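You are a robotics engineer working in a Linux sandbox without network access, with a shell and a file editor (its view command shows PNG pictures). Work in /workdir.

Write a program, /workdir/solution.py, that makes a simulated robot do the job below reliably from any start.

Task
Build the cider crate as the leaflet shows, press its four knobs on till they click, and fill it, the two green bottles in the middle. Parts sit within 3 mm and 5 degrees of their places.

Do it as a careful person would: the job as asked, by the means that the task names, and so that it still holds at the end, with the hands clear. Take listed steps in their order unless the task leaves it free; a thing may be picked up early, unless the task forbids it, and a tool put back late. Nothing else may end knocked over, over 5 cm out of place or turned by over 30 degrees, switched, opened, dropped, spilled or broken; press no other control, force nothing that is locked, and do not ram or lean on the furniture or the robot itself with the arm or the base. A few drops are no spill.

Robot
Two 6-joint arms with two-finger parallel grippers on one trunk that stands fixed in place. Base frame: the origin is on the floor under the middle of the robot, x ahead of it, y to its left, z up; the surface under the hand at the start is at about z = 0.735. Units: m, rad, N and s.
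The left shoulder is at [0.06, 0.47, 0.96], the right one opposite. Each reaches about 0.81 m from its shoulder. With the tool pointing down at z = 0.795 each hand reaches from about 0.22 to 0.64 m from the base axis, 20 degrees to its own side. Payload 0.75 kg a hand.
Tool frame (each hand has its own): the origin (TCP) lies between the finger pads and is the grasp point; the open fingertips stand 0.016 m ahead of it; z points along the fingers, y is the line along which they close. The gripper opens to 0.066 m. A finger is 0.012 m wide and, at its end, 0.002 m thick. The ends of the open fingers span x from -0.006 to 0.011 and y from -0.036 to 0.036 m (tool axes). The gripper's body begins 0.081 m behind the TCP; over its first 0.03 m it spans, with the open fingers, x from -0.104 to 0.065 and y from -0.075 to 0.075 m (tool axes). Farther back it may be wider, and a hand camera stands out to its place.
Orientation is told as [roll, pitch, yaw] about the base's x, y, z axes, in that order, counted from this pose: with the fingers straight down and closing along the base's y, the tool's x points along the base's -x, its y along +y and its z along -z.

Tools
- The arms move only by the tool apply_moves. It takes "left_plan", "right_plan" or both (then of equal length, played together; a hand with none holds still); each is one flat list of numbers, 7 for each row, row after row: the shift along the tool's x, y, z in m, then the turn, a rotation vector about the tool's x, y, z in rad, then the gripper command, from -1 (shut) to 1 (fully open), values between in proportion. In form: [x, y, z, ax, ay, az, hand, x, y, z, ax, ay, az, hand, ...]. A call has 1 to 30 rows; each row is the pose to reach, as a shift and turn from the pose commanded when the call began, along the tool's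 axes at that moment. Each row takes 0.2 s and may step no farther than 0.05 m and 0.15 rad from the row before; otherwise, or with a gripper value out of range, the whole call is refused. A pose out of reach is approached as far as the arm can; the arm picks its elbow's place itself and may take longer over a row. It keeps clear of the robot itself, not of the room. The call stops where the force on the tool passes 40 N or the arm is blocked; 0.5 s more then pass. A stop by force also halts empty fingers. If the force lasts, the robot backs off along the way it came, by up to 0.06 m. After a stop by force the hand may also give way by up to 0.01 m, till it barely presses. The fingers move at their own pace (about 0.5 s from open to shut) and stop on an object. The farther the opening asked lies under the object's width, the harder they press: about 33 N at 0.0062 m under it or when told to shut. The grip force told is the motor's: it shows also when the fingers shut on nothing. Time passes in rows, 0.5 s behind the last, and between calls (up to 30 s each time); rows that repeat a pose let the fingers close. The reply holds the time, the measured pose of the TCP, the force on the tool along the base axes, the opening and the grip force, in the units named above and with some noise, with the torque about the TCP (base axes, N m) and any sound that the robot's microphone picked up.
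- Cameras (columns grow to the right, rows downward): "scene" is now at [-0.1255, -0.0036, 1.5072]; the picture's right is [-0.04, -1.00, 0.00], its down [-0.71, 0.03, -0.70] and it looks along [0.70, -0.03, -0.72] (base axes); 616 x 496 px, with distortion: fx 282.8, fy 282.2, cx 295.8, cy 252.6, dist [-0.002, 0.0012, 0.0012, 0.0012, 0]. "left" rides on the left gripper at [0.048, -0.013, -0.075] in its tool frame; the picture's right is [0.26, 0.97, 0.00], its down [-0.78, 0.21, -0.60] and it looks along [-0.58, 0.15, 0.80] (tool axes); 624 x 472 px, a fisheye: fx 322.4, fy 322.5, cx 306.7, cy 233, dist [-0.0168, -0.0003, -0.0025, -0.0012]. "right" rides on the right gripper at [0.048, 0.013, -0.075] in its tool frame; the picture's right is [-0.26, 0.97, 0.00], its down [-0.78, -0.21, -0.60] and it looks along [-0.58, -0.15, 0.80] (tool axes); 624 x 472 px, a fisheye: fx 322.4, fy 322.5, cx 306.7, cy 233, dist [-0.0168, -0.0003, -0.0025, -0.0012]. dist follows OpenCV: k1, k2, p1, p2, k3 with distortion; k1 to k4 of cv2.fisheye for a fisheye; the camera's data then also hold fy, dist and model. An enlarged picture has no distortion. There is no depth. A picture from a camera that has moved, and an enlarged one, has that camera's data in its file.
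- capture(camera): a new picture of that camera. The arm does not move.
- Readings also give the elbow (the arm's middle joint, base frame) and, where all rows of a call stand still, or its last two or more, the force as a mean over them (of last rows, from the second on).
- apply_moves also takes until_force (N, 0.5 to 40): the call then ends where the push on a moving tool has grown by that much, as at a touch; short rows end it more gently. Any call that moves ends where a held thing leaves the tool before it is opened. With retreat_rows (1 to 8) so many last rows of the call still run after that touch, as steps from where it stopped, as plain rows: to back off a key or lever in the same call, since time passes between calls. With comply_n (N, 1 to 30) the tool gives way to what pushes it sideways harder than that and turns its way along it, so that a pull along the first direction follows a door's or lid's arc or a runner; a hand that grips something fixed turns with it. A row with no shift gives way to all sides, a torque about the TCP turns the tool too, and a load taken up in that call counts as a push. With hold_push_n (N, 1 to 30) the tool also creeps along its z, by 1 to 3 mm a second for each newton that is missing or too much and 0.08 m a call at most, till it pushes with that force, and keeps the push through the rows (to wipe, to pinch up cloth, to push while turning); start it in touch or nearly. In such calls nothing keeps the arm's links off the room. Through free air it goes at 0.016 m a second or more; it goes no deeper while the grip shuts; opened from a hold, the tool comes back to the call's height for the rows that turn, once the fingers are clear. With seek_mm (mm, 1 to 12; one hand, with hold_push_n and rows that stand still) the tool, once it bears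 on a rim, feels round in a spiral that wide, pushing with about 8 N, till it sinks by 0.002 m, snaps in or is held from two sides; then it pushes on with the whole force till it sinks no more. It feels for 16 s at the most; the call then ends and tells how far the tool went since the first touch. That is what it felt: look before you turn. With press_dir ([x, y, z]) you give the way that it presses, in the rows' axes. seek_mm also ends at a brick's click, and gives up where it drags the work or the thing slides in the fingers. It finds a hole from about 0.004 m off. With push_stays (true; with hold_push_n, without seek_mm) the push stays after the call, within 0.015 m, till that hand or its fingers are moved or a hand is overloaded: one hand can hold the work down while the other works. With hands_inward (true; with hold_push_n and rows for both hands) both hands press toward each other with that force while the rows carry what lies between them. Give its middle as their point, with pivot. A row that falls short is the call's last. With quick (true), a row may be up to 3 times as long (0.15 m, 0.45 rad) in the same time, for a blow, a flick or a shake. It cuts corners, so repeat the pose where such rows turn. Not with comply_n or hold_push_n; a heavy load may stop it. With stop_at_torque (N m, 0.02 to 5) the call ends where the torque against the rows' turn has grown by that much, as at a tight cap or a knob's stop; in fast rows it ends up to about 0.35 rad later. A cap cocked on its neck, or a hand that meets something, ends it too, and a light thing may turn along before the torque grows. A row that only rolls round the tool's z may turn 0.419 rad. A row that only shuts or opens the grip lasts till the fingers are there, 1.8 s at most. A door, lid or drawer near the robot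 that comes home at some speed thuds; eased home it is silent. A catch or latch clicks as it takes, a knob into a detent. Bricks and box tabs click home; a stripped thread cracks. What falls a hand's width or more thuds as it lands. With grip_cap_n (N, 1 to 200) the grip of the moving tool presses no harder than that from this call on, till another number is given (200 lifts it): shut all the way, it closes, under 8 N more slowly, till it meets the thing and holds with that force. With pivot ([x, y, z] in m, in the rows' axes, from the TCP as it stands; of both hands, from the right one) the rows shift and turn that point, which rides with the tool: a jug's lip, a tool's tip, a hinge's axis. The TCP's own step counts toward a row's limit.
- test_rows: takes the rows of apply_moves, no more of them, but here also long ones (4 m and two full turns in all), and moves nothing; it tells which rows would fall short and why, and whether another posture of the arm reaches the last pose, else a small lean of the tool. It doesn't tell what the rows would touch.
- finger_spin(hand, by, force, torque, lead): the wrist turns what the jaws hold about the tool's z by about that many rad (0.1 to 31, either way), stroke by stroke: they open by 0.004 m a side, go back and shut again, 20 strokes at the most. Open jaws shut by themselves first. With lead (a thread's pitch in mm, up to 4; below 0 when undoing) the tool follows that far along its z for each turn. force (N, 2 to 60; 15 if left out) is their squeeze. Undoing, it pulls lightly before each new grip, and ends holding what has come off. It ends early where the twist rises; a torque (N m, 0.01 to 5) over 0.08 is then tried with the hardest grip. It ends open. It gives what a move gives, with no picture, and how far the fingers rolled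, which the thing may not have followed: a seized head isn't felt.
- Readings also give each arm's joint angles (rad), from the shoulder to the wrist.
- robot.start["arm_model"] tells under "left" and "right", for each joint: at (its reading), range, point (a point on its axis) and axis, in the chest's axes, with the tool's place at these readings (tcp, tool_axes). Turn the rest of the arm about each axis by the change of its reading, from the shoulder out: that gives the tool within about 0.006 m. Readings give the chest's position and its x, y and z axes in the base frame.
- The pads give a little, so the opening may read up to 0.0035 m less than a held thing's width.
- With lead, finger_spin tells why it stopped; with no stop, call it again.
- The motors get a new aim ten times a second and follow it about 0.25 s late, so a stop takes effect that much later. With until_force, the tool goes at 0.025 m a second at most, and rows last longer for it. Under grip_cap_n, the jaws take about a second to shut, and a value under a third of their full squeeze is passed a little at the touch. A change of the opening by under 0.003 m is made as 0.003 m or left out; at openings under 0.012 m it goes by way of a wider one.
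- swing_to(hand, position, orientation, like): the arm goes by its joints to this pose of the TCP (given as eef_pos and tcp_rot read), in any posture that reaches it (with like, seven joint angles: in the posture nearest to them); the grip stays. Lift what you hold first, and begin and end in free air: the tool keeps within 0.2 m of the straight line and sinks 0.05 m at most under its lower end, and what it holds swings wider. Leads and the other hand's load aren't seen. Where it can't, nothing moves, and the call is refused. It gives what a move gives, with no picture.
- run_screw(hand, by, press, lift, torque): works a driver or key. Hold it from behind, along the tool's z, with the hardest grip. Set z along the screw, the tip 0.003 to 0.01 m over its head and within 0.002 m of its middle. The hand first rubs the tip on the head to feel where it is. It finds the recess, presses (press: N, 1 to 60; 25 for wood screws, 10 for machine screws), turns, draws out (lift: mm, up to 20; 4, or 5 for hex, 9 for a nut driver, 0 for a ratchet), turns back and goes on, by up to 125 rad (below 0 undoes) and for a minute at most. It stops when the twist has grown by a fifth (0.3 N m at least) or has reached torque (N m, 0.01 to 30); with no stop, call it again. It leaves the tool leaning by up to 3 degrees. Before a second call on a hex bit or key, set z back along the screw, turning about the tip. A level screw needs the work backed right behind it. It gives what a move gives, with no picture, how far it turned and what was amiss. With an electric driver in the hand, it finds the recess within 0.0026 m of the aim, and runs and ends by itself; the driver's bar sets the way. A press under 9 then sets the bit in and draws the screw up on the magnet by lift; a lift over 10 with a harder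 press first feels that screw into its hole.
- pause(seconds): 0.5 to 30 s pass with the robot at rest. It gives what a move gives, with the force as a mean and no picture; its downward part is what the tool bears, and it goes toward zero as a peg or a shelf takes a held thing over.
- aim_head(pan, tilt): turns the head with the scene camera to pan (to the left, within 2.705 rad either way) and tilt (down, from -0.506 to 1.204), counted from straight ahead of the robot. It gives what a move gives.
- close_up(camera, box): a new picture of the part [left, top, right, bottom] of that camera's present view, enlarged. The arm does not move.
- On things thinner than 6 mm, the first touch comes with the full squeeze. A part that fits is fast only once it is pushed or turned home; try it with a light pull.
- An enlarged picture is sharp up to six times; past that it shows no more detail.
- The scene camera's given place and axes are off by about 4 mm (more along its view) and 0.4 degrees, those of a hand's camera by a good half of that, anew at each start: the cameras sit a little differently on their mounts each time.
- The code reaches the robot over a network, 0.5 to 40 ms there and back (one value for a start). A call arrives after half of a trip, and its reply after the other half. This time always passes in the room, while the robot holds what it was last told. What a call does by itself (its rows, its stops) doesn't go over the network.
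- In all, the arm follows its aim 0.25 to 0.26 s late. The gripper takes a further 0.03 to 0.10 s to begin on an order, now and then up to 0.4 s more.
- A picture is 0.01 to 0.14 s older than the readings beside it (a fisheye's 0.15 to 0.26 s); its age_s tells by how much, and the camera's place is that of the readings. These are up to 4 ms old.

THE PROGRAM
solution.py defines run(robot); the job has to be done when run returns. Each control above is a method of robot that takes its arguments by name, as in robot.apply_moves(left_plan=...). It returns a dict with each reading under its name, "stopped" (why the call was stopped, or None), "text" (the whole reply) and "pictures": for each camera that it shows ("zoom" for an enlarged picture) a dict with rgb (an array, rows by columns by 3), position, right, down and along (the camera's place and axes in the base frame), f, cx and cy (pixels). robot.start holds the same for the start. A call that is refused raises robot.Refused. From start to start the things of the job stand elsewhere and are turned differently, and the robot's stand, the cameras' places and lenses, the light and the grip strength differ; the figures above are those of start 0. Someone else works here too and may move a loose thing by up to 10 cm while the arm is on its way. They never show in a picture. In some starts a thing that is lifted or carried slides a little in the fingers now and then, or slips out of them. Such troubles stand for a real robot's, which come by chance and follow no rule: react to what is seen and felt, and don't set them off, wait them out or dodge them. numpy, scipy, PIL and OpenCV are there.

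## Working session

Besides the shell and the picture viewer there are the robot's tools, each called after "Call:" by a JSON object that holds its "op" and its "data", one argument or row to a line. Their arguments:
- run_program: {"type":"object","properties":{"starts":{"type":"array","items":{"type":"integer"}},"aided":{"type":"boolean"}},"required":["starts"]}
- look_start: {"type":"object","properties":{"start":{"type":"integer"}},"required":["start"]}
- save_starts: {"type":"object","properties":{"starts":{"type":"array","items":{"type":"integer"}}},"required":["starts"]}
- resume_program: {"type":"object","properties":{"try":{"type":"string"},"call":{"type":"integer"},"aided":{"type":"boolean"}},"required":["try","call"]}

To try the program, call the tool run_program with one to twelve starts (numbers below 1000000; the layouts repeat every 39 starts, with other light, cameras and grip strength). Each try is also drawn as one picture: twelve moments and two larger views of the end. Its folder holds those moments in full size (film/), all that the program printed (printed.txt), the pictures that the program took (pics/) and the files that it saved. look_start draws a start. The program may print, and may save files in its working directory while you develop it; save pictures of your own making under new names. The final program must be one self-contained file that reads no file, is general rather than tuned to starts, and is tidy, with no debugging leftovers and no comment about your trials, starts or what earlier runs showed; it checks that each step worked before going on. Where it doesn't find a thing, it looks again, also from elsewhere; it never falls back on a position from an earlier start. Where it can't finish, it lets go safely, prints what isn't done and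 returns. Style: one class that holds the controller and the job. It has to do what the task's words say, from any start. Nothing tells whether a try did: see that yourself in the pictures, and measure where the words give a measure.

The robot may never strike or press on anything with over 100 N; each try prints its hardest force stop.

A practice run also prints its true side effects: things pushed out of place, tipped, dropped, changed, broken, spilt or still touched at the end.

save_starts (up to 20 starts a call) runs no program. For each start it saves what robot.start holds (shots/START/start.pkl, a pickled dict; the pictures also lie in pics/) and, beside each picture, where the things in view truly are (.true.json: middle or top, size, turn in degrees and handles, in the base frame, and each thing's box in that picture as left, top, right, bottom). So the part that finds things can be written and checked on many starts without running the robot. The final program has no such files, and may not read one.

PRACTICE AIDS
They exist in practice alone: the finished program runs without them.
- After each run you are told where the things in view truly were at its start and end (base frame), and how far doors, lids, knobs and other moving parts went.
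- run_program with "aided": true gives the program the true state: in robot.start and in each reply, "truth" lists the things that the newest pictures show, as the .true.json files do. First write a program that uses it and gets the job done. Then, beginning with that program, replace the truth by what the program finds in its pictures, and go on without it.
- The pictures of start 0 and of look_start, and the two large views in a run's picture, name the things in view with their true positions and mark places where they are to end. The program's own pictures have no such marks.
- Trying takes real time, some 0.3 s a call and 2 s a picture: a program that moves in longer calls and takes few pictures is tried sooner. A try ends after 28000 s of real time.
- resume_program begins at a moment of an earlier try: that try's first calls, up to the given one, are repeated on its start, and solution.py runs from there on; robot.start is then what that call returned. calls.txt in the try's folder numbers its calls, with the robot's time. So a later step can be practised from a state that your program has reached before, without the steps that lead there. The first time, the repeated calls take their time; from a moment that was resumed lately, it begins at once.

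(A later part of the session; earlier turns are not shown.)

```bash
cd /workdir; ls; ls dev; wc -l src/*
```

```text
dev
lay
mont.py
pics
runs
shots
solution.py
src
start0
sv
v
__pycache__
b1.py
base.py
c1.py
dbg.py
e1.py
e2.py
e3.py
e4.py
ed.py
ed1.py
ev.py
ev2.py
ev3.py
f1.py
f2.py
f3.py
k2.py
kall
kin.py
ko.py
ko2.py
ko3.py
lay.py
lg
m1.py
m2.py
m3.py
mk.py
mklay.py
old_p4.py
plot.py
r1.py
relook.py
sol.py
src_bak_1
src_bak_2
src_bak_3
src_bak_4
src_bak_5
src_bak_6
st.py
sv.py
t1.py
t10.py
t11.py
t12.py
t13.py
t14.py
t15.py
t16.py
t2.py
t3.py
t4.py
t5.py
t6.py
t7.py
t8.py
t9.py
tb.py
tb2.py
top.py
tq.py
tr.py
u1.py
u2.py
u3.py
u4.py
u5.py
u6.py
viz.py
x1.py
x10.py
x2.py
x3.py
x4.py
x5.py
x6.py
x7.py
x8.py
x9.py
   596 src/p1_geometry.py
   115 src/p2_finding.py
   257 src/p3_arms.py
   136 src/p4_kit.py
  1011 src/p5_job.py
  2115 total
```

```bash
cd /workdir; cp -r src dev/src_bak_7; sed -n 1,420p src/p5_job.py
```

```text
# ---------------------------------------------------------------- the job

ON_TABLE = np.array([1, 1, 0.02, 0.05, 0.05, 8])    # a spread, scaled by that of the position
IN_HAND = np.array([0.001, 0.0006, 0.001, 0.006, 0.007, 0.006])     # along the tool's axes
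SLIDING = np.array([0.004, 0.0006, 0.004, 0.01, 0.05, 0.01])
ALONG_PADS = np.array([1, 0, 1, 0, 1, 0])           # the errors that shutting fingers leave as they are
RESTING = np.array([0.002, 0.002, 0.0006, 0.003, 0.003, 0.03])      # along a part's own axes
ASKEW = np.array([0.008, 0.008, 0.008, 0.1, 0.1, 0.1])
TIPS = pose((0.006, 0, 0.016))          # where the shut fingers touch things, in the tool frame
SOUGHT = ("long", "short", "leaflet", "divider", "bottle", "knob")      # in this order
SEATED = 0.003, np.radians(5)           # how far a part may be off its place, and turned
LANDING = [(0.011, None), (0.006, 0.002), (0.003, 0.0012), (-0.001, None)]      # stops for a true seat
RUB_PUSH = 8                            # N; enough to take a thing along under the fingertips
PATIENCE = 70                           # moves and fresh looks, at the most
LOOKOUTS = [(0.47, 0.3), (0.44, 0.5), (0.42, 0.12), (0.3, 0.35)]     # on either side of the table


class CrateBuilder:
    """Keeps the model of the table and of both arms, and does the job with it."""

    def __init__(self, robot):
        self.robot = robot
        self.things = []
        self.crate = body_of(SHAPES["crate"], pose(), "crate")
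        self.head = self.head_belief = self.lens = self.table = None
        self.station = None                 # where the crate is to stand while it is built
        self.passing = False                # whether it stands there only for the dividers
        self.fresh = False                  # whether nothing has been moved since the last survey
        self.setbacks = 0                   # since the last part went into its place
        self.snapped = False                # whether the knob in hand was heard to go home
        self.room = {site.name: room_in_crate(site.kind, site.pose, site.step) for site in SITES}
        self.arms = {name: self.new_arm(name) for name in HANDS}
        self.note(robot.start)

    def new_arm(self, name):
        start = self.robot.start
        hand = body_of(None, pose())
        return Record(
            name=name, shoulder=np.add(start["chest position"], start["arm_model"][name]["point"][1]),
            errors=np.zeros(len(ERROR_SPREAD)), doubt=np.diag(ERROR_SPREAD ** 2), last_look=pose(),
            command=None, headings=np.ones(6), trims=np.zeros((2, 6)), failures=[],
            grip=FULL_OPENING, held=None, load=0.0, mount=None, hand=hand,
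            links=[body_of(link_shape(UPPER_ARM, 0.045), pose()),
                   body_of(link_shape(FOREARM, 0.036), pose()), hand])

    # ------------------------------------------------------------ moving

    def note(self, reply):
        """Take in the readings of a reply."""
        self.snapped |= "snap" in str(reply.get("heard"))
        for name, arm in self.arms.items():
            axes = Rotation.from_euler("xyz", reply[name + "_tcp_rot"]).as_matrix() @ DOWN
            arm.reading = pose(reply[name + "_eef_pos"], axes)
            arm.joints = joints_of(arm, arm.reading)
            arm.opening = reply[name + "_opening"]
            arm.force = np.array(reply[name + "_contact_force"])
            self.update_links(arm)

    def update_links(self, arm):
        arm.links[0].pose, arm.links[1].pose, _ = link_poses(arm, arm.joints + arm.errors[:6])
        arm.hand.pose = true_tool(arm, arm.joints, arm.errors)
        arm.hand.shape = hand_shape(round(1000 * arm.opening, 1))
        ride_along(self.things)

    def swing(self, arm, command):
        """Go by the joints to a commanded pose; rows are counted from it afterwards."""
        orientation = Rotation.from_matrix(command[:3, :3] @ DOWN).as_euler("xyz")
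        reply = self.robot.swing_to(hand=arm.name, position=command[:3, 3].tolist(),
                                    orientation=orientation.tolist())
        self.note(reply)
        arm.command = arm.reading if reply["stopped"] else command

    def stay(self, arm):
        """Command the arm to where it is; a stop or a pose out of reach leaves its command unknown."""
        self.swing(arm, link_poses(arm, arm.joints + joint_lag(arm, arm.joints[None], 0, arm.load)[0])[2])

    def send(self, arm, commands, **options):
        """Command a series of poses, in as many rows and calls as that takes."""
        poses = [arm.command]
        for command in commands:
            start, step = poses[-1], twist(inverse(poses[-1]) @ command)
            count = 1 + int(max(length(step[:3]) / 0.045, length(step[3:]) / 0.13))
            poses += [start @ untwist(step * (k + 1) / count) for k in range(count)]
        for first in range(1, len(poses), 22):
            chunk, back = poses[first:first + 22], inverse(arm.command)
            rows = [(*twist(back @ command), 2 * arm.grip / FULL_OPENING - 1) for command in chunk]
            reply = self.robot.apply_moves(**{arm.name + "_plan": np.ravel(rows).tolist()}, **options)
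            self.note(reply)
            arm.command = chunk[-1]
            if reply["stopped"]:
                self.stay(arm)
                break
        return reply

    def follow(self, arm, joints, free=True, push=0.0):
        """Take the arm through rows of joint readings, leading each joint by what it will lag.

        In free air, what the joints still miss at the end trims that lead for later moves.
        """
        for _ in range(10):
            rows = slowed(arm, joints) if arm.load > HEAVY else joints
            rows, last, headings = np.vstack([rows, rows[-1], rows[-1]]), arm.joints, []
            for row in rows:
                moving = np.abs(row - last) > 0.0012
                arm.headings = np.where(moving, np.sign(row - last), arm.headings)
                last = np.where(moving, row, last)
                headings.append(arm.headings)
            headings = np.array(headings)
            if push and len(joints) == 1:
                headings = np.sign(np.round(joint_lag(arm, rows, 0, -push) - joint_lag(arm, rows, 0, 0), 3))
            aims = rows + joint_lag(arm, rows, headings, arm.load - push)
            aims += np.where(headings > 0, arm.trims[1], arm.trims[0])
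            aims[:, 2] = np.maximum(aims[:, 2], CRANK + 0.15)
            reply = self.send(arm, link_poses(arm, aims)[2])
            if not reply["stopped"] or arm.load < HEAVY or burden(arm, arm.reading, arm.load) < EASY_BURDEN:
                break
            joints = joints[length(joints - arm.joints).argmin():]
        if reply["stopped"]:
            raise RuntimeError(f"the {arm.name} arm was stopped: {reply['stopped']}")
        if free and np.abs(joints[-1] - arm.joints).max() > 0.15:
            raise RuntimeError(f"the {arm.name} arm fell short")
        if free:
            gains = 0.6 + 0.25 * np.outer((-1, 1), arm.headings)
            arm.trims = np.clip(arm.trims + gains * (joints[-1] - arm.joints), -0.04, 0.04)
        return reply

    def move(self, arm, goal, free=True):
        self.follow(arm, joints_for(arm, sweep(arm, arm.hand.pose, goal, 0.012)), free)

    def lower(self, arm, frame, goal, stops, span):
        """Ease a frame on the tool down onto its goal, and return how far above it it ended.

        stops are pairs of a height and of how far off the frame may be there, sideways. With
        None for that, it may be touching something, and is not pulled into line.
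        """
        trims = arm.trims
        for height, slack in stops:
            for _ in range(5 if slack else 1):
                self.follow(arm, [gentle_joints(arm, frame, raised(goal, height), span)])
                if not slack:
                    arm.trims = np.clip(arm.trims, trims - 0.005, trims + 0.005)
                here = arm.hand.pose @ frame
                miss = (here - goal)[:3, 3]
                if miss[2] > height + 0.007:
                    arm.trims = trims
                    return miss[2]
                if slack and length(miss[:2]) + span * abs(wrap(yaw_of(here) - yaw_of(goal))) < slack:
                    break
            if slack:
                trims = arm.trims
        arm.trims = trims
        return miss[2]

    def set_grip(self, arm, opening):
        arm.grip = min(opening, FULL_OPENING)
        self.send(arm, [arm.command])

    def other(self, arm):
        return self.arms[HANDS[arm.name == HANDS[0]]]

    def others(self, thing):
        """The things that are neither this one nor riding on it."""
        return [other for other in self.things
                if other is not thing and (thing is None or other.carrier is not thing)]

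    def with_riders(self, thing):
        return [thing] + [other for other in self.things if other.carrier is thing]

    def over_crate(self, thing):
        place = carry(inverse(self.crate.pose), thing.pose[:3, 3])
        return thing is not self.crate and not self.crate.carrier and all(np.abs(place[:2]) < self.crate.shape.high[:2])

    def weight(self, thing):
        return sum(KIT[other.kind].weight for other in self.with_riders(thing))

    def route(self, arm, start, goal, thing=None, seat=None):
        """The best way up, across and down between two poses, or None if there is none."""
        maps = height_maps(self.others(thing))
        load = np.zeros((0, 3)) if thing is None else carry(seat, skin(thing.shape))
        opening = max(arm.opening, arm.grip) if thing is None else KIT[thing.kind].width
        best, least, weight = None, np.inf, 0 if thing is None else self.weight(thing)
        for lift, reach in product((0, 0.02, 0.045, 0.075, 0.11, 0.15, 0.19), (0.575, 0.53, 0.48)):
            level = max(start[2, 3], goal[2, 3]) + lift
            corners = [start, raised(start, level - start[2, 3]), raised(goal, level - goal[2, 3]), goal]
            legs = [sweep(arm, a, b, 0.012) for a, b in zip(corners, corners[1:])]
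            path = np.concatenate([legs[0], legs[0][-1:], legs[1], legs[1][-1:], legs[2]])
            limits = [length(wrist_of(arm, end)) - 0.8 * length(path[:, :3, 3] - end[:3, 3]) for end in (start, goal)]
            path = within_reach(arm, path, np.maximum(reach, np.maximum(*limits)))
            gone = [length(path[:, :3, 3] - end[:3, 3]) for end in (start, goal)]
            at_ends = np.where(np.minimum(*gone) < 0.015, 3, np.inf)    # where there is no choice
            strains = np.minimum(strain(arm, path, weight), np.where(gone[0] < 0.04, 3, np.inf))
            cost = 3 * length(np.diff(path[:, :3, 3], axis=0)).sum() + strains.mean()
            if cost >= least or np.abs(np.diff(joints_for(arm, path), axis=0)).max() > 0.35:
                continue
            points = np.concatenate([arm_points(arm, path, opening), carry(path, load)], 1)
            under_way = np.minimum(*[length(path[:, :2, 3] - end[:2, 3]) for end in (start, goal)])
            points[..., 2] -= np.minimum(0.5 * under_way, 0.014)[:, None]
            cost += np.minimum(crowding(maps, points), at_ends).sum()
            if cost < least:
                best, least = path, cost
        return best

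    def travel(self, arm, goal):
        path = self.route(arm, arm.hand.pose, goal, arm.held, arm.held and arm.held.seat)
        if path is None:
            raise RuntimeError(f"the {arm.name} arm has no way to {goal[:3, 3].round(3)}")
        self.follow(arm, joints_for(arm, path[::-2][::-1]))

    def rest_pose(self, arm):
        return tool_at(arm.shoulder + (0.2, 0.08 * np.sign(arm.shoulder[1]), 0.08), 0.0)

    def park(self, arm):
        if length(arm.hand.pose[:3, 3] - self.rest_pose(arm)[:3, 3]) > 0.05:
            self.travel(arm, self.rest_pose(arm))

    # ------------------------------------------------------------ seeing

    def view(self, picture, body, mount):
        built = [thing for thing in self.things if thing.site or thing is self.crate]
        rims = cv2.morphologyEx(height_maps(built)[0], cv2.MORPH_CLOSE, np.ones((31, 31), np.uint8))
        return Record(picture=picture, body=body, mount=mount, things=self.things, rims=rims,
                      image=cv2.GaussianBlur(picture["rgb"].astype(np.float32), (0, 0), 0.7),
                      robot=[link for arm in self.arms.values() for link in arm.links])

    def hand_view(self, arm):
        picture = self.robot.capture(camera=arm.name)["pictures"][arm.name]
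        if arm.mount is None:
            arm.mount = inverse(arm.reading) @ camera_pose(picture)
        return self.view(picture, arm.hand, arm.mount)

    def scene_view(self, points):
        """A close-up from the head that takes in these points."""
        pixels = project(self.lens, carry(inverse(self.head.pose), points))
        low, high, whole = pixels.min(0), pixels.max(0), np.array(self.lens["rgb"].shape[1::-1])
        size = whole * np.clip(((high - low + 8) / whole).max(), 1 / 6, 1)
        corner = np.clip((low + high - size) / 2, 0, whole - size)
        reply = self.robot.close_up(camera="scene", box=[int(v) for v in (*corner, *(corner + size))])
        return self.view(reply["pictures"]["zoom"], self.head, pose())

    def table_views(self):
        return [self.scene_view([(x, y, z) for x, z in ((0.2, TABLE), (0.82, TABLE + 0.18)) for y in band])
                for band in ((0.1, 0.7), (-0.25, 0.3), (-0.7, -0.1))]

    def all_of(self, kind):
        return [thing for thing in self.things if thing.kind == kind]

    def parts(self):
        return [thing for thing in self.things if thing.kind not in ("rack", "leaflet")]

    def forget(self, thing):
        self.things[:] = self.others(thing)

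    def settle(self, views, thing, spread, reach=16):
        """Fit one thing on the table, with whatever rides on it, to the views.

        The first thing of all has to tell the errors of the head's camera as well. A slat that
        fits badly is also tried on its other side.
        """
        group = self.with_riders(thing)
        ride_along(group[1:])
        beliefs = [belief(thing, spread * ON_TABLE)] + [self.head_belief] * (len(self.things) == 1)
        fit = fit_poses(views, group, beliefs, (reach,))
        if thing.kind in SLAT_LENGTH and agreement(fit, thing) < 0.75:
            before = thing.shape, thing.on_edge, thing.pose
            thing.shape, thing.on_edge = SHAPES[thing.kind + " on edge" * (not thing.on_edge)], not thing.on_edge
            other = fit_poses(views, group, beliefs, (reach,))
            if agreement(other, thing) > max(agreement(fit, thing) + 0.15, 0.6):
                return other
            thing.shape, thing.on_edge, thing.pose = before
        return fit

    def search(self, views, kind):
        """Add things of a kind that show in the views and are not known yet, the clearest first."""
        found, rack = [], self.all_of("rack")
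        for place in sightings(views, kind, self.table, KIT[kind].count + 3):
            if kind == "divider" and (not rack or length((place - rack[0].pose)[:3, 3]) < 0.05):
                place = raised(place, RACK_BED)
            thing = body_of(SHAPES.get(kind, SHAPES["brown"]), place, kind)
            self.things.append(thing)
            if kind == "bottle":
                thing.glass = glass_colour(views, thing)
                thing.shape = SHAPES[thing.glass]
            if kind in ("leaflet", "divider"):
                self.settle(views, thing, np.array([0.03, 0.006, 0.006, 0.006, 0.006, 0.006]), 50)
            fit = self.settle(views, thing, 0.006)
            self.forget(thing)
            if confirmed(fit, thing):
                found.append((agreement(fit, thing) * np.trace(fit.found[id(thing)]) ** 0.3, thing))
        for _, thing in sorted(found, key=lambda pair: -pair[0]):
            tops = height_maps([other for other in self.things if other.kind != "rack"])[0]
            inside = carry(thing.pose, 0.8 * thing.shape.points)
            if kind in self.missing() and (inside[:, 2] < read_map(tops, inside)).mean() < 0.1:
                self.things.append(thing)
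        for thing in self.all_of(kind):
            if not thing.carrier:
                self.settle(views, thing, 0.004)

    def find_crate(self, views):
        """Find the crate by its colour, or else near where it was, with what is built on it."""
        last, group = self.crate.pose, [thing for thing in self.things if thing.carrier is self.crate]
        self.forget(self.crate)
        places = sightings(views, "crate", self.table, 3)
        self.things += [self.crate, *group]
        shifts = sorted(product(np.arange(-0.12, 0.13, 0.03), repeat=2), key=length)
        for place in places + [shifted(last, (x, y, 0)) for x, y in shifts if group]:
            self.crate.pose = upright(*place[:3, 3], yaw_of(last) + wrap(yaw_of(place) - yaw_of(last), np.pi))
            self.settle(views, self.crate, 0.012, 36)
            if confirmed(self.settle(views, self.crate, 0.003), self.crate):
                return
        self.crate.pose = last
        ride_along(self.things)
        raise RuntimeError("the crate is not to be seen")

    def missing(self):
        return [kind for kind in SOUGHT if len(self.all_of(kind)) < KIT[kind].count]

    def survey(self):
        """Check the whole table from the head, and look for whatever is gone or not yet known."""
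        for arm in self.arms.values():
            self.park(arm)
        views = self.table_views()
        for thing in self.parts():
            if not thing.carrier and thing is not self.crate and refuted(self.settle(views, thing, 0.003), thing):
                self.forget(thing)
        if not self.all_of("crate") or not (self.crate.carrier or confirmed(self.settle(views, self.crate, 0.003), self.crate)):
            self.find_crate(views)
        for kind in (kind for _ in range(3) for kind in self.missing()):
            self.search(views, kind)
            standing = [thing for thing in self.parts() if not thing.carrier]
            fit_poses(views, self.parts(), [self.head_belief] + [belief(thing, 0.004 * ON_TABLE) for thing in standing], ())
        self.place_rack()
        self.fresh = True

    def place_rack(self):
        """The rack is known by the two dividers that stand in it."""
        places = [thing.pose for thing in self.all_of("divider") if not thing.carrier]
        if len(places) == 2 and length((places[0] - places[1])[:3, 3]) < 0.06:
            self.things[:] = [thing for thing in self.things if thing.kind != "rack"]
            middle = (places[0] + places[1])[:2, 3] / 2
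            self.things.append(body_of(SHAPES["rack"], upright(*middle, TABLE, yaw_of(places[0])), "rack"))

    def look_around(self):
        """Search with the hands' cameras for what the head cannot see."""
        for (x, y), arm in product(LOOKOUTS, sorted(self.arms.values(), key=lambda arm: arm.shoulder[1])):
            if set(self.missing()) - {"leaflet"}:
                self.park(self.other(arm))
                self.travel(arm, tool_at((x, y * np.sign(arm.shoulder[1]), 1.0), 0.0, 0.15))
                views = self.look(arm).views
                for kind in self.missing():
                    self.search(views, kind)
        for kind in set(self.missing()) - {"leaflet"}:
            raise RuntimeError(f"a {kind} is not to be found")

    def start_up(self):
        """Swing the arms out of the head's sight, find the things and learn the cameras' errors."""
        for arm in self.arms.values():
            self.swing(arm, self.rest_pose(arm))
        self.robot.aim_head(pan=0.0, tilt=0.92)
        self.lens = self.robot.capture(camera="scene")["pictures"]["scene"]
        self.head = body_of(None, camera_pose(self.lens))
        self.head_belief = belief(self.head, (0.004, 0.004, 0.009, 0.007, 0.007, 0.007))
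        overview = self.view(self.lens, self.head, pose())
        self.table = table_top(overview)
        self.survey()
        self.table = table_top(overview)
        for arm in self.arms.values():
            self.travel(arm, tool_at(arm.shoulder * (1, 0.75, 1) + (0.26, 0, 0.04), 0.0))
            self.find_mount(arm)
            self.look(arm)
            self.park(arm)

    def find_mount(self, arm):
        """Measure where the camera sits on the hand, from the open fingers in its picture."""
        view = self.hand_view(arm)
        camera = body_of(None, arm.hand.pose @ arm.mount)
        view.body, view.mount, view.things = camera, pose(), []
        fit_poses([view], [arm.hand], [belief(camera, [0.003] * 3 + [0.004] * 3)], (24, 10))
        arm.mount = inverse(arm.hand.pose) @ camera.pose

    def look(self, arm, beliefs=(), scene=()):
        """Measure the hand, and the things that have beliefs, against all that is in sight.

        The hand's own camera is used, and the head's as well if there are things to aim it at.
        What is seen of the hand corrects the arm's errors, as in a Kalman filter.
        """
        moved = twist(inverse(arm.last_look) @ arm.reading)
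        keep = np.exp(-(length(moved[:3]) + 0.2 * length(moved[3:])) / 0.12)
        fading = np.ones(len(arm.errors))
        fading[PASSING] = keep
        arm.errors = arm.errors * fading
        arm.doubt = arm.doubt * np.outer(fading, fading) + np.diag((1 - fading ** 2) * ERROR_SPREAD ** 2)
        arm.last_look = arm.reading
        self.update_links(arm)
        views = [self.hand_view(arm)]
        if scene:
            views.append(self.scene_view(np.vstack([carry(body.pose, body.shape.points) for body in scene])))
        slopes = error_slopes(arm)
        doubt, before = slopes @ arm.doubt @ slopes.T, arm.hand.pose
        reach = int(np.clip(900 * np.sqrt(np.trace(doubt[3:, 3:])), 18, 50))
        fit = fit_poses(views, [*self.parts(), arm.hand], [belief(arm.hand, doubt), *beliefs], (reach, 12))
        gain = arm.doubt @ slopes.T @ np.linalg.inv(doubt)
        settled = fit.scatter[id(arm.hand)] + np.diag([0.0004] * 3 + [0.002] * 3) ** 2
        arm.errors = arm.errors + gain @ twist(inverse(before) @ arm.hand.pose)
        arm.doubt = arm.doubt + gain @ (settled - doubt) @ gain.T
        for thing in self.things:
            if thing.carrier:
                thing.seat = inverse(thing.carrier.pose) @ thing.pose
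        self.update_links(arm)
        return Record(views=views, **vars(fit))

    def check(self, fit, needed):
        """Make sure that a look showed the needed things, and left none of the others in doubt."""
        for thing in self.parts():
            if any(thing is other for other in needed):
                gone = refuted(fit, thing) or not (self.fresh or confirmed(fit, thing))
            else:
                gone = (not self.fresh and not thing.carrier and refuted(fit, thing) and
                        refuted(self.settle(fit.views, thing, 0.003), thing))
```

```bash
cd /workdir; sed -n 420,1011p src/p5_job.py | head -320
```

```text
                        refuted(self.settle(fit.views, thing, 0.003), thing))
            if gone:
                if not thing.site and thing is not self.crate:
                    self.forget(thing)
                raise RuntimeError(f"a {thing.kind} is not where it was")

    # ------------------------------------------------------------ planning

    def open_sites(self):
        taken = {thing.site for thing in self.things}
        return [site for site in SITES if site.name not in taken]

    def under_way(self):
        """The things that are in a hand, or wait in the crate for the other hand."""
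        return [thing for thing in self.things if thing.carrier and not thing.site and thing is not self.crate]

    def loose(self, site):
        """The things that could go to a site; one that is under way comes before all others."""
        def fitting(things):
            return [thing for thing in things if (thing.kind, thing.glass, thing.site) == (site.kind, site.glass, None)]

        return fitting(self.under_way()) or fitting(self.things)

    def free_sites(self):
        """The open sites of the step in hand; those at which a thing is waiting come last."""
        sites = [site for site in self.open_sites() if site.step == self.open_sites()[0].step]
        waiting = [thing.seat for thing in self.under_way() if thing.carrier is self.crate]
        return [site for site in sites
                if all(length((seat - site.pose)[:2, 3]) > 0.03 for seat in waiting)] or sites

    def next_sites(self):
        """The sites to fill next; for knobs and bottles only the one farthest from them."""
        sites = self.free_sites()
        if sites[0].kind not in ROUND:
            return sites
        stock = np.mean([thing.pose[:3, 3] for thing in self.all_of(sites[0].kind) if not thing.site], 0)
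        shoulder = min((arm.shoulder for arm in self.arms.values()), key=lambda point: length(point - stock))
        return [max(sites, key=lambda site: (any(thing.glass == site.glass for thing in self.under_way()),
                                             length((self.crate.pose @ site.pose)[:3, 3] - shoulder)))]

    def effort(self, arm, spec, tools, costs, load, rise, maps):
        """Add to the costs of tool poses their strain, also higher by rise, and their want of room.

        Poses like those at which the arm has had setbacks cost more. Those that are sure to cost
        more than the best may be passed over, and count as impossible.
        """
        costs = np.broadcast_to(costs, tools.shape[:-2])
        for failure in arm.failures:
            costs = costs + 1.5 * np.exp(-(((tools - failure)[..., :2, :] * (3, 3, 3, 30)) ** 2).sum((-1, -2)))
        order = np.flatnonzero(np.isfinite(costs + stretch(arm, tools, load)))
        poses, result = tools.reshape(-1, 4, 4)[order], np.full(costs.shape, np.inf)
        costs = costs.flat[order] + np.maximum(*[strain(arm, raised(poses, height), load) for height in (0, rise)])
        ranks = np.argsort(costs)[:np.isfinite(costs).sum()]
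        for chunk in np.array_split(ranks, 1 + len(ranks) // 180):
            if len(chunk) and costs[chunk[0]] < result.min():
                points = arm_points(arm, poses[chunk], spec.width + FINGER_ROOM)
                result.flat[order[chunk]] = costs[chunk] + crowding(maps, points)
        return result

    def grip_costs(self, thing, places, maps):
        """How hard it is for the better placed hand to grip a thing at each of some places."""
        grips, costs = all_grips(thing.kind)
        return np.array([min(self.effort(arm, KIT[thing.kind], place @ grips, costs, 0.0, 0.04, maps).min()
                             for arm in self.arms.values()) for place in places])

    def plan(self, thing, goals, rise, penalties=0.0):
        """The ways to bring a thing to one of the goals in a single go; if it is held, in that grip."""
        spec, turns, load = KIT[thing.kind], turns_of(thing.kind), self.weight(thing)
        maps = height_maps(self.others(thing))
        near = height_maps(self.things) if thing is self.crate else maps
        ends = (goals[:, None] @ turns).reshape(-1, 4, 4)
        penalties = np.repeat(np.broadcast_to(penalties, len(goals)), len(turns))
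        clear, ways = spec.top - spec.grip + 0.03, []
        for arm in self.arms.values():
            if arm.held is thing:
                grips, costs = inverse(thing.seat)[None], np.zeros(1)
            elif self.other(arm).held is thing:
                continue
            else:
                grips, costs = all_grips(thing.kind)
                tools = thing.pose @ grips
                costs = costs + np.maximum(burden(arm, tools, load) - EASY_BURDEN, 0) * 3
                costs = self.effort(arm, spec, tools, costs, 0.0, clear, near)
                grips, costs = grips[costs.argmin(0), np.arange(grips.shape[1])], costs.min(0)
            grips, costs = grips[np.isfinite(costs)], costs[np.isfinite(costs)]
            totals = self.effort(arm, spec, ends @ grips[:, None], costs[:, None] + penalties, load, max(rise, clear), maps)
            ways += [Record(arm=arm, thing=thing, spec=spec, grip=grip, site=None, final=False, goal=ends[total.argmin()],
                            rise=rise, choice=total.argmin() // len(turns), cost=total.min())
                     for grip, total in zip(grips, totals) if np.isfinite(total).any()]
        return ways

    def lift_off(self, arm, thing, tool):
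        """The two poses by which a hand gets a thing clear of what is round it, or None.

        Where the shoulder is too weak to lift it, the thing is first slid nearer on the table.
        """
        nearer = within_strength(arm, tool, self.weight(thing))
        slide = (nearer - tool)[:3, 3]
        points = carry(thing.pose, skin(thing.shape)) + np.linspace(0, 1, 5)[:, None, None] * slide
        tops = read_map(height_maps(self.others(thing))[1], points) - points[..., 2]
        if self.over_crate(thing):
            tops[:] = TABLE + next(rims[0] for kind, _, rims, _ in STEPS if kind == thing.kind) - thing.pose[2, 3]
        if length(slide) and tops[1:].max() > 0.003:
            return None
        return raised(nearer, 0.004 * bool(length(slide))), raised(nearer, max(0.025, tops.max() + HOVER))

    def best_way(self, ways):
        """The cheapest of the ways for which the arm has routes, or None."""
        for way in sorted(ways, key=lambda way: way.cost)[:12]:
            arm, start = way.arm, way.thing.pose @ way.grip
            lifted = [start] if arm.held else self.lift_off(arm, way.thing, start)
            if lifted is None:
                continue
            legs = [(lifted[-1], raised(way.goal @ way.grip, max(way.rise, 0.025)), way.thing, inverse(way.grip))]
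            legs += [(arm.hand.pose, raised(start, way.spec.top - way.spec.grip + 0.03))] * (not arm.held)
            if all(self.route(arm, *leg) is not None for leg in legs):
                return way
        return None

    def ways_in(self, things, sites, penalties=None):
        """Ways to bring things straight to one of the sites: to stay, or with penalties only to wait."""
        goals = self.crate.pose @ np.array([site.pose for site in sites])
        ways = [way for thing in things for way in
                self.plan(thing, goals, sites[0].entries[0] + HOVER, 0.0 if penalties is None else penalties)]
        for way in ways:
            way.site, way.final = sites[way.choice], penalties is None
        return ways

    def onward(self, places, sites):
        """The cost of bringing a thing from each of the places (rows) to each of the sites."""
        frame = self.crate.pose if self.at_station() else self.station
        (grips, costs), load, totals = all_grips(sites[0].kind), KIT[sites[0].kind].weight, []
        for arm in self.arms.values():
            give = np.array([(self.room[site.name] + strain(arm, raised(frame @ site.pose, site.entries[0] + HOVER) @ grips, load)).min(0)
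                             for site in sites])
            useful = np.isfinite(give).any(0)
            take = strain(arm, places[:, None, None] @ grips[:, useful], load).min(1) + costs[useful]
            totals.append((take[:, None] + give[:, useful]).min(-1, initial=HOPELESS))
        return np.min(totals, 0)

    def ways_aside(self, thing, sites=(), shunned=()):
        """Ways to a free spot, from which the thing can go on with ease to one of the sites.

        Without sites, it is put where it best fills the gap that the rest of its kind leave.
        """
        spots = spots_on(self.table, thing.shape, 0.025, 1 if thing.kind in ROUND else 6)
        in_place = self.things + [body_of(SHAPES["crate"], self.station, "crate")]
        spots = spots[~np.any([in_the_way(thing, spots, other) for other in in_place], 0)]
        for other in shunned:
            spots = spots[length((spots - other.pose)[:, :2, 3]) > ELBOW_ROOM + other.shape.high[1] + 0.02]
        costs = HANDLING.get(thing.kind, 0) * (1 + thing.moves) + 2 * length(spots[:, :2, 3] - thing.pose[:2, 3])
        later = [site for site in self.open_sites() if (site.kind, site.glass) == (thing.kind, thing.glass)]
        if sites:
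            costs += self.onward(spots, sites).min(1)
        elif later:
            rest = [other.pose for other in self.loose(later[0]) if other is not thing]
            table = self.onward(np.reshape(rest, (-1, 4, 4)), later).clip(0, 8)
            tables = [np.delete(table, column, 1) for column in range(len(later))]
            left = np.array([table[linear_sum_assignment(table)].sum() for table in tables])
            costs += (self.onward(spots, later).clip(0, 10) + left - left.min()).min(1)
        return self.plan(thing, spots[costs < HOPELESS], HOVER, costs[costs < HOPELESS])

    def at_station(self):
        return not self.crate.carrier and alike(self.crate.pose, self.station, 0.015)

    def ways_on(self, sites):
        """Ways toward the sites: straight there or, where that is hard, to the other hand."""
        kind, things = sites[0].kind, self.loose(sites[0])
        ways = self.ways_in(things, sites)
        if kind in HANDLING and min([way.cost for way in ways], default=np.inf) > 4:
            ways += [way for thing in things for way in self.ways_aside(thing, sites)]
            spare = [site for site in self.free_sites() if all(site is not other for other in sites)]
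            if spare and not any(thing.carrier is self.crate for thing in things):
                onward = self.onward(self.crate.pose @ np.array([site.pose for site in spare]), sites)
                ways += self.ways_in(things, spare, HANDLING[kind] + onward.min(1))
        return ways

    def make_room(self, things):
        """A way to take off a bottle that stands near one of the things, or None."""
        gaps = [(length((bottle.pose - thing.pose)[:2, 3]) - thing.shape.high[1], bottle)
                for bottle, thing in product(self.all_of("bottle"), things) if not bottle.carrier and bottle is not thing]
        for gap, bottle in sorted(gaps, key=lambda pair: pair[0]):
            way = gap < ELBOW_ROOM and self.best_way(self.ways_aside(bottle, (), things))
            if way:
                return way
        return None

    def next_way(self):
        """The next single move that the job needs, or None if none can be found."""
        if self.at_station():
            sites = self.next_sites()
            things, ways = self.loose(sites[0]), self.ways_on(sites)
        else:
            things = [other for other in self.others(self.crate)
                      if other.kind in HANDLING and in_the_way(self.crate, self.station, other)]
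            ways = ([way for thing in things for way in self.ways_aside(thing)] if things else
                    self.plan(self.crate, self.station[None], HOVER))
        held = next((arm.held for arm in self.arms.values() if arm.held), None)
        if not held:
            return self.best_way(ways) or self.make_room(things) or self.make_room([self.crate])
        hopeful = self.setbacks < 2 or held.kind not in HANDLING
        way = hopeful and self.best_way([way for way in ways if way.thing is held])
        return way or held.kind in HANDLING and self.best_way(self.ways_aside(held))

    def must_move_on(self):
        return self.station is None or self.passing and self.open_sites()[0].step > 0

    def rehearse(self, station, passing, limit):
        """What the rest of the job costs with the crate at a station, played through in a copy of the model."""
        model, total = copy(self), 0.0
        model.things, model.crate, model.arms = deepcopy((self.things, self.crate, self.arms))
        model.station, model.passing, model.setbacks = station, passing, 0
        while model.open_sites():
            if model.must_move_on():
                return total + model.choose_station(8)
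            way = total < limit and model.next_way()
            if not way:
                return total + HOPELESS * len(model.open_sites())
            total += way.cost + (way.thing is model.crate) * model.crate_handling()
            way.arm.held, way.thing.carrier, way.thing.pose = None, None, way.goal
            model.arrived(way)
        return total

    def crate_handling(self):
        return HANDLING["crate"] * (self.weight(self.crate) / KIT["crate"].weight) ** 3

    def rough_costs(self, frames):
        """A quick guess at the cost of the rest of the job for each crate pose, the first being its own.

        The first row is for staying there to the end, the second for moving on after the dividers.
        """
        tops, arms = height_maps(self.others(self.crate))[0], self.arms.values()
        room = room_in_crate("crate", pose(), self.open_sites()[0].step)
        holding = np.array([rough_effort(arm, "crate", frames, room, 0.06, tops) for arm in arms])
        taking = np.array([strain(arm, self.crate.pose @ all_grips("crate")[0], 0.0).min(0) for arm in arms])
        placing = self.crate_handling() + sum(in_the_way(self.crate, frames, other) * 1.5 *
                                              HANDLING.get(other.kind, HOPELESS) for other in self.others(self.crate))
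        going = (holding + taking[:, None]).min((0, 2)) + placing + 2 * length((frames - frames[0])[:, :2, 3])
        going[0] = HOPELESS * bool(self.crate.carrier)
        holding, early, late = holding.min(2), going, np.zeros(len(frames))
        late[1:] = np.where(holding.min(0) + placing < HOPELESS, 0, np.inf)[1:]
        for site in self.open_sites():
            stock = np.reshape([thing.pose for thing in self.loose(site)], (-1, 4, 4))
            costs = late if site.step else early
            hopeful = costs < HOPELESS
            costs[hopeful] += np.min([
                rough_effort(arm, site.kind, frames[hopeful] @ site.pose, self.room[site.name],
                             site.entries[0] + HOVER, tops).min(1).clip(0, HOPELESS) +
                np.mean(rough_effort(arm, site.kind, stock, 0.0, 0.0).min(1) > 4) * 1.5 * HANDLING.get(site.kind, HOPELESS)
                for arm in arms], 0)
        onward = (holding + (holding + placing + late).min(1, keepdims=True)).min(0)
        return early + np.array([late, onward + (np.inf if self.open_sites()[0].step else HANDLING["crate"])])

    def choose_station(self, patience):
        """Rehearse the job at the most promising places for the crate, settle on the best, and tell its cost."""
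        frames = np.concatenate([self.crate.pose[None], spots_on(self.table, self.crate.shape, 0.018, 12)])
        tried, least, costs = ([], []), np.inf, self.rough_costs(frames)
        for passing, number in zip(*np.unravel_index(np.argsort(costs, axis=None), costs.shape)):
            if sum(map(len, tried)) >= (4 if least < HOPELESS else patience):
                break
            if not any(alike(frames[number], other, 0.03) for other in tried[passing]):
                tried[passing].append(frames[number])
                total = self.rehearse(frames[number], passing, min(least, HOPELESS))
                if total < least:
                    least, self.station, self.passing = total, frames[number], passing
        return least

    # ------------------------------------------------------------ handling

    def grasp(self, way):
        """Come down round a thing from right above it, and grip it."""
        arm, thing, spec = way.arm, way.thing, way.spec
        arm.grip, pads = spec.width + FINGER_ROOM, pose((0, 0, 0.008))
        stops = [(spec.top - spec.grip + 0.008, 0.004), (0.007, 0.0025), (0.0, 0.002)]
        if self.lower(arm, pads, thing.pose @ way.grip @ pads, stops, 0.03) > 0.005:
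            raise RuntimeError(f"the fingers did not get down round a {thing.kind}")
        self.set_grip(arm, 0.0)
        if not -0.0035 < arm.opening - spec.width < 0.003:
            if thing is not self.crate and self.setbacks > 1:
                self.forget(thing)
            raise RuntimeError(f"the fingers closed to {arm.opening:.4f} m on a {thing.kind}")
        off = twist(inverse(thing.pose @ way.grip) @ arm.hand.pose) * ALONG_PADS
        thing.carrier, thing.seat, thing.site = arm.hand, inverse(way.grip @ untwist(off)), None
        arm.held, arm.load = thing, self.weight(thing)

    def pick(self, way):
        """Go to a thing, measure it, grip it and lift it clear."""
        arm, thing, spec = way.arm, way.thing, way.spec
        arm.grip = spec.width + 2 * FINGER_ROOM
        self.travel(arm, raised(thing.pose @ way.grip, spec.top - spec.grip + 0.03))
        if thing.carrier is self.crate:
            beliefs = [belief(thing, RESTING, self.crate), belief(self.crate, 0.002 * ON_TABLE)]
            self.check(self.look(arm, beliefs, self.with_riders(self.crate)), [self.crate])
        else:
            self.check(self.look(arm, [belief(thing, 0.003 * ON_TABLE)]), [thing])
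        self.grasp(way)
        self.lift(arm)

    def lift(self, arm):
        """Get the held thing clear of what is round it."""
        poses = self.lift_off(arm, arm.held, arm.hand.pose)
        if poses is None:
            raise RuntimeError(f"a {arm.held.kind} is too far off to be lifted")
        path = np.concatenate([sweep(arm, a, b, 0.012) for a, b in zip((arm.hand.pose, *poses), poses)])
        self.follow(arm, joints_for(arm, within_reach(arm, path, FARTHEST + 0.004)))

    def release(self, arm, place):
        """Let go of the held thing at a place, and lift the hand clear."""
        spec, self.fresh = KIT[arm.held.kind], False
        arm.held.pose, arm.held.carrier, arm.held, arm.load = place, None, None, 0.0
        self.follow(arm, [arm.joints], free=False)
        self.set_grip(arm, spec.width + FINGER_ROOM)
        self.move(arm, raised(arm.hand.pose, spec.top - spec.grip + 0.03))

    def measure_held(self, arm, bases):
        """Measure the held thing against the bases, and test whether it has slid between the pads."""
        thing = arm.held
        beliefs = [belief(arm.hand, IN_HAND, thing)] + [belief(base, 0.002 * ON_TABLE) for base in bases]
        fit = self.look(arm, beliefs, [thing, *bases])
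        hand = arm.hand.pose
```

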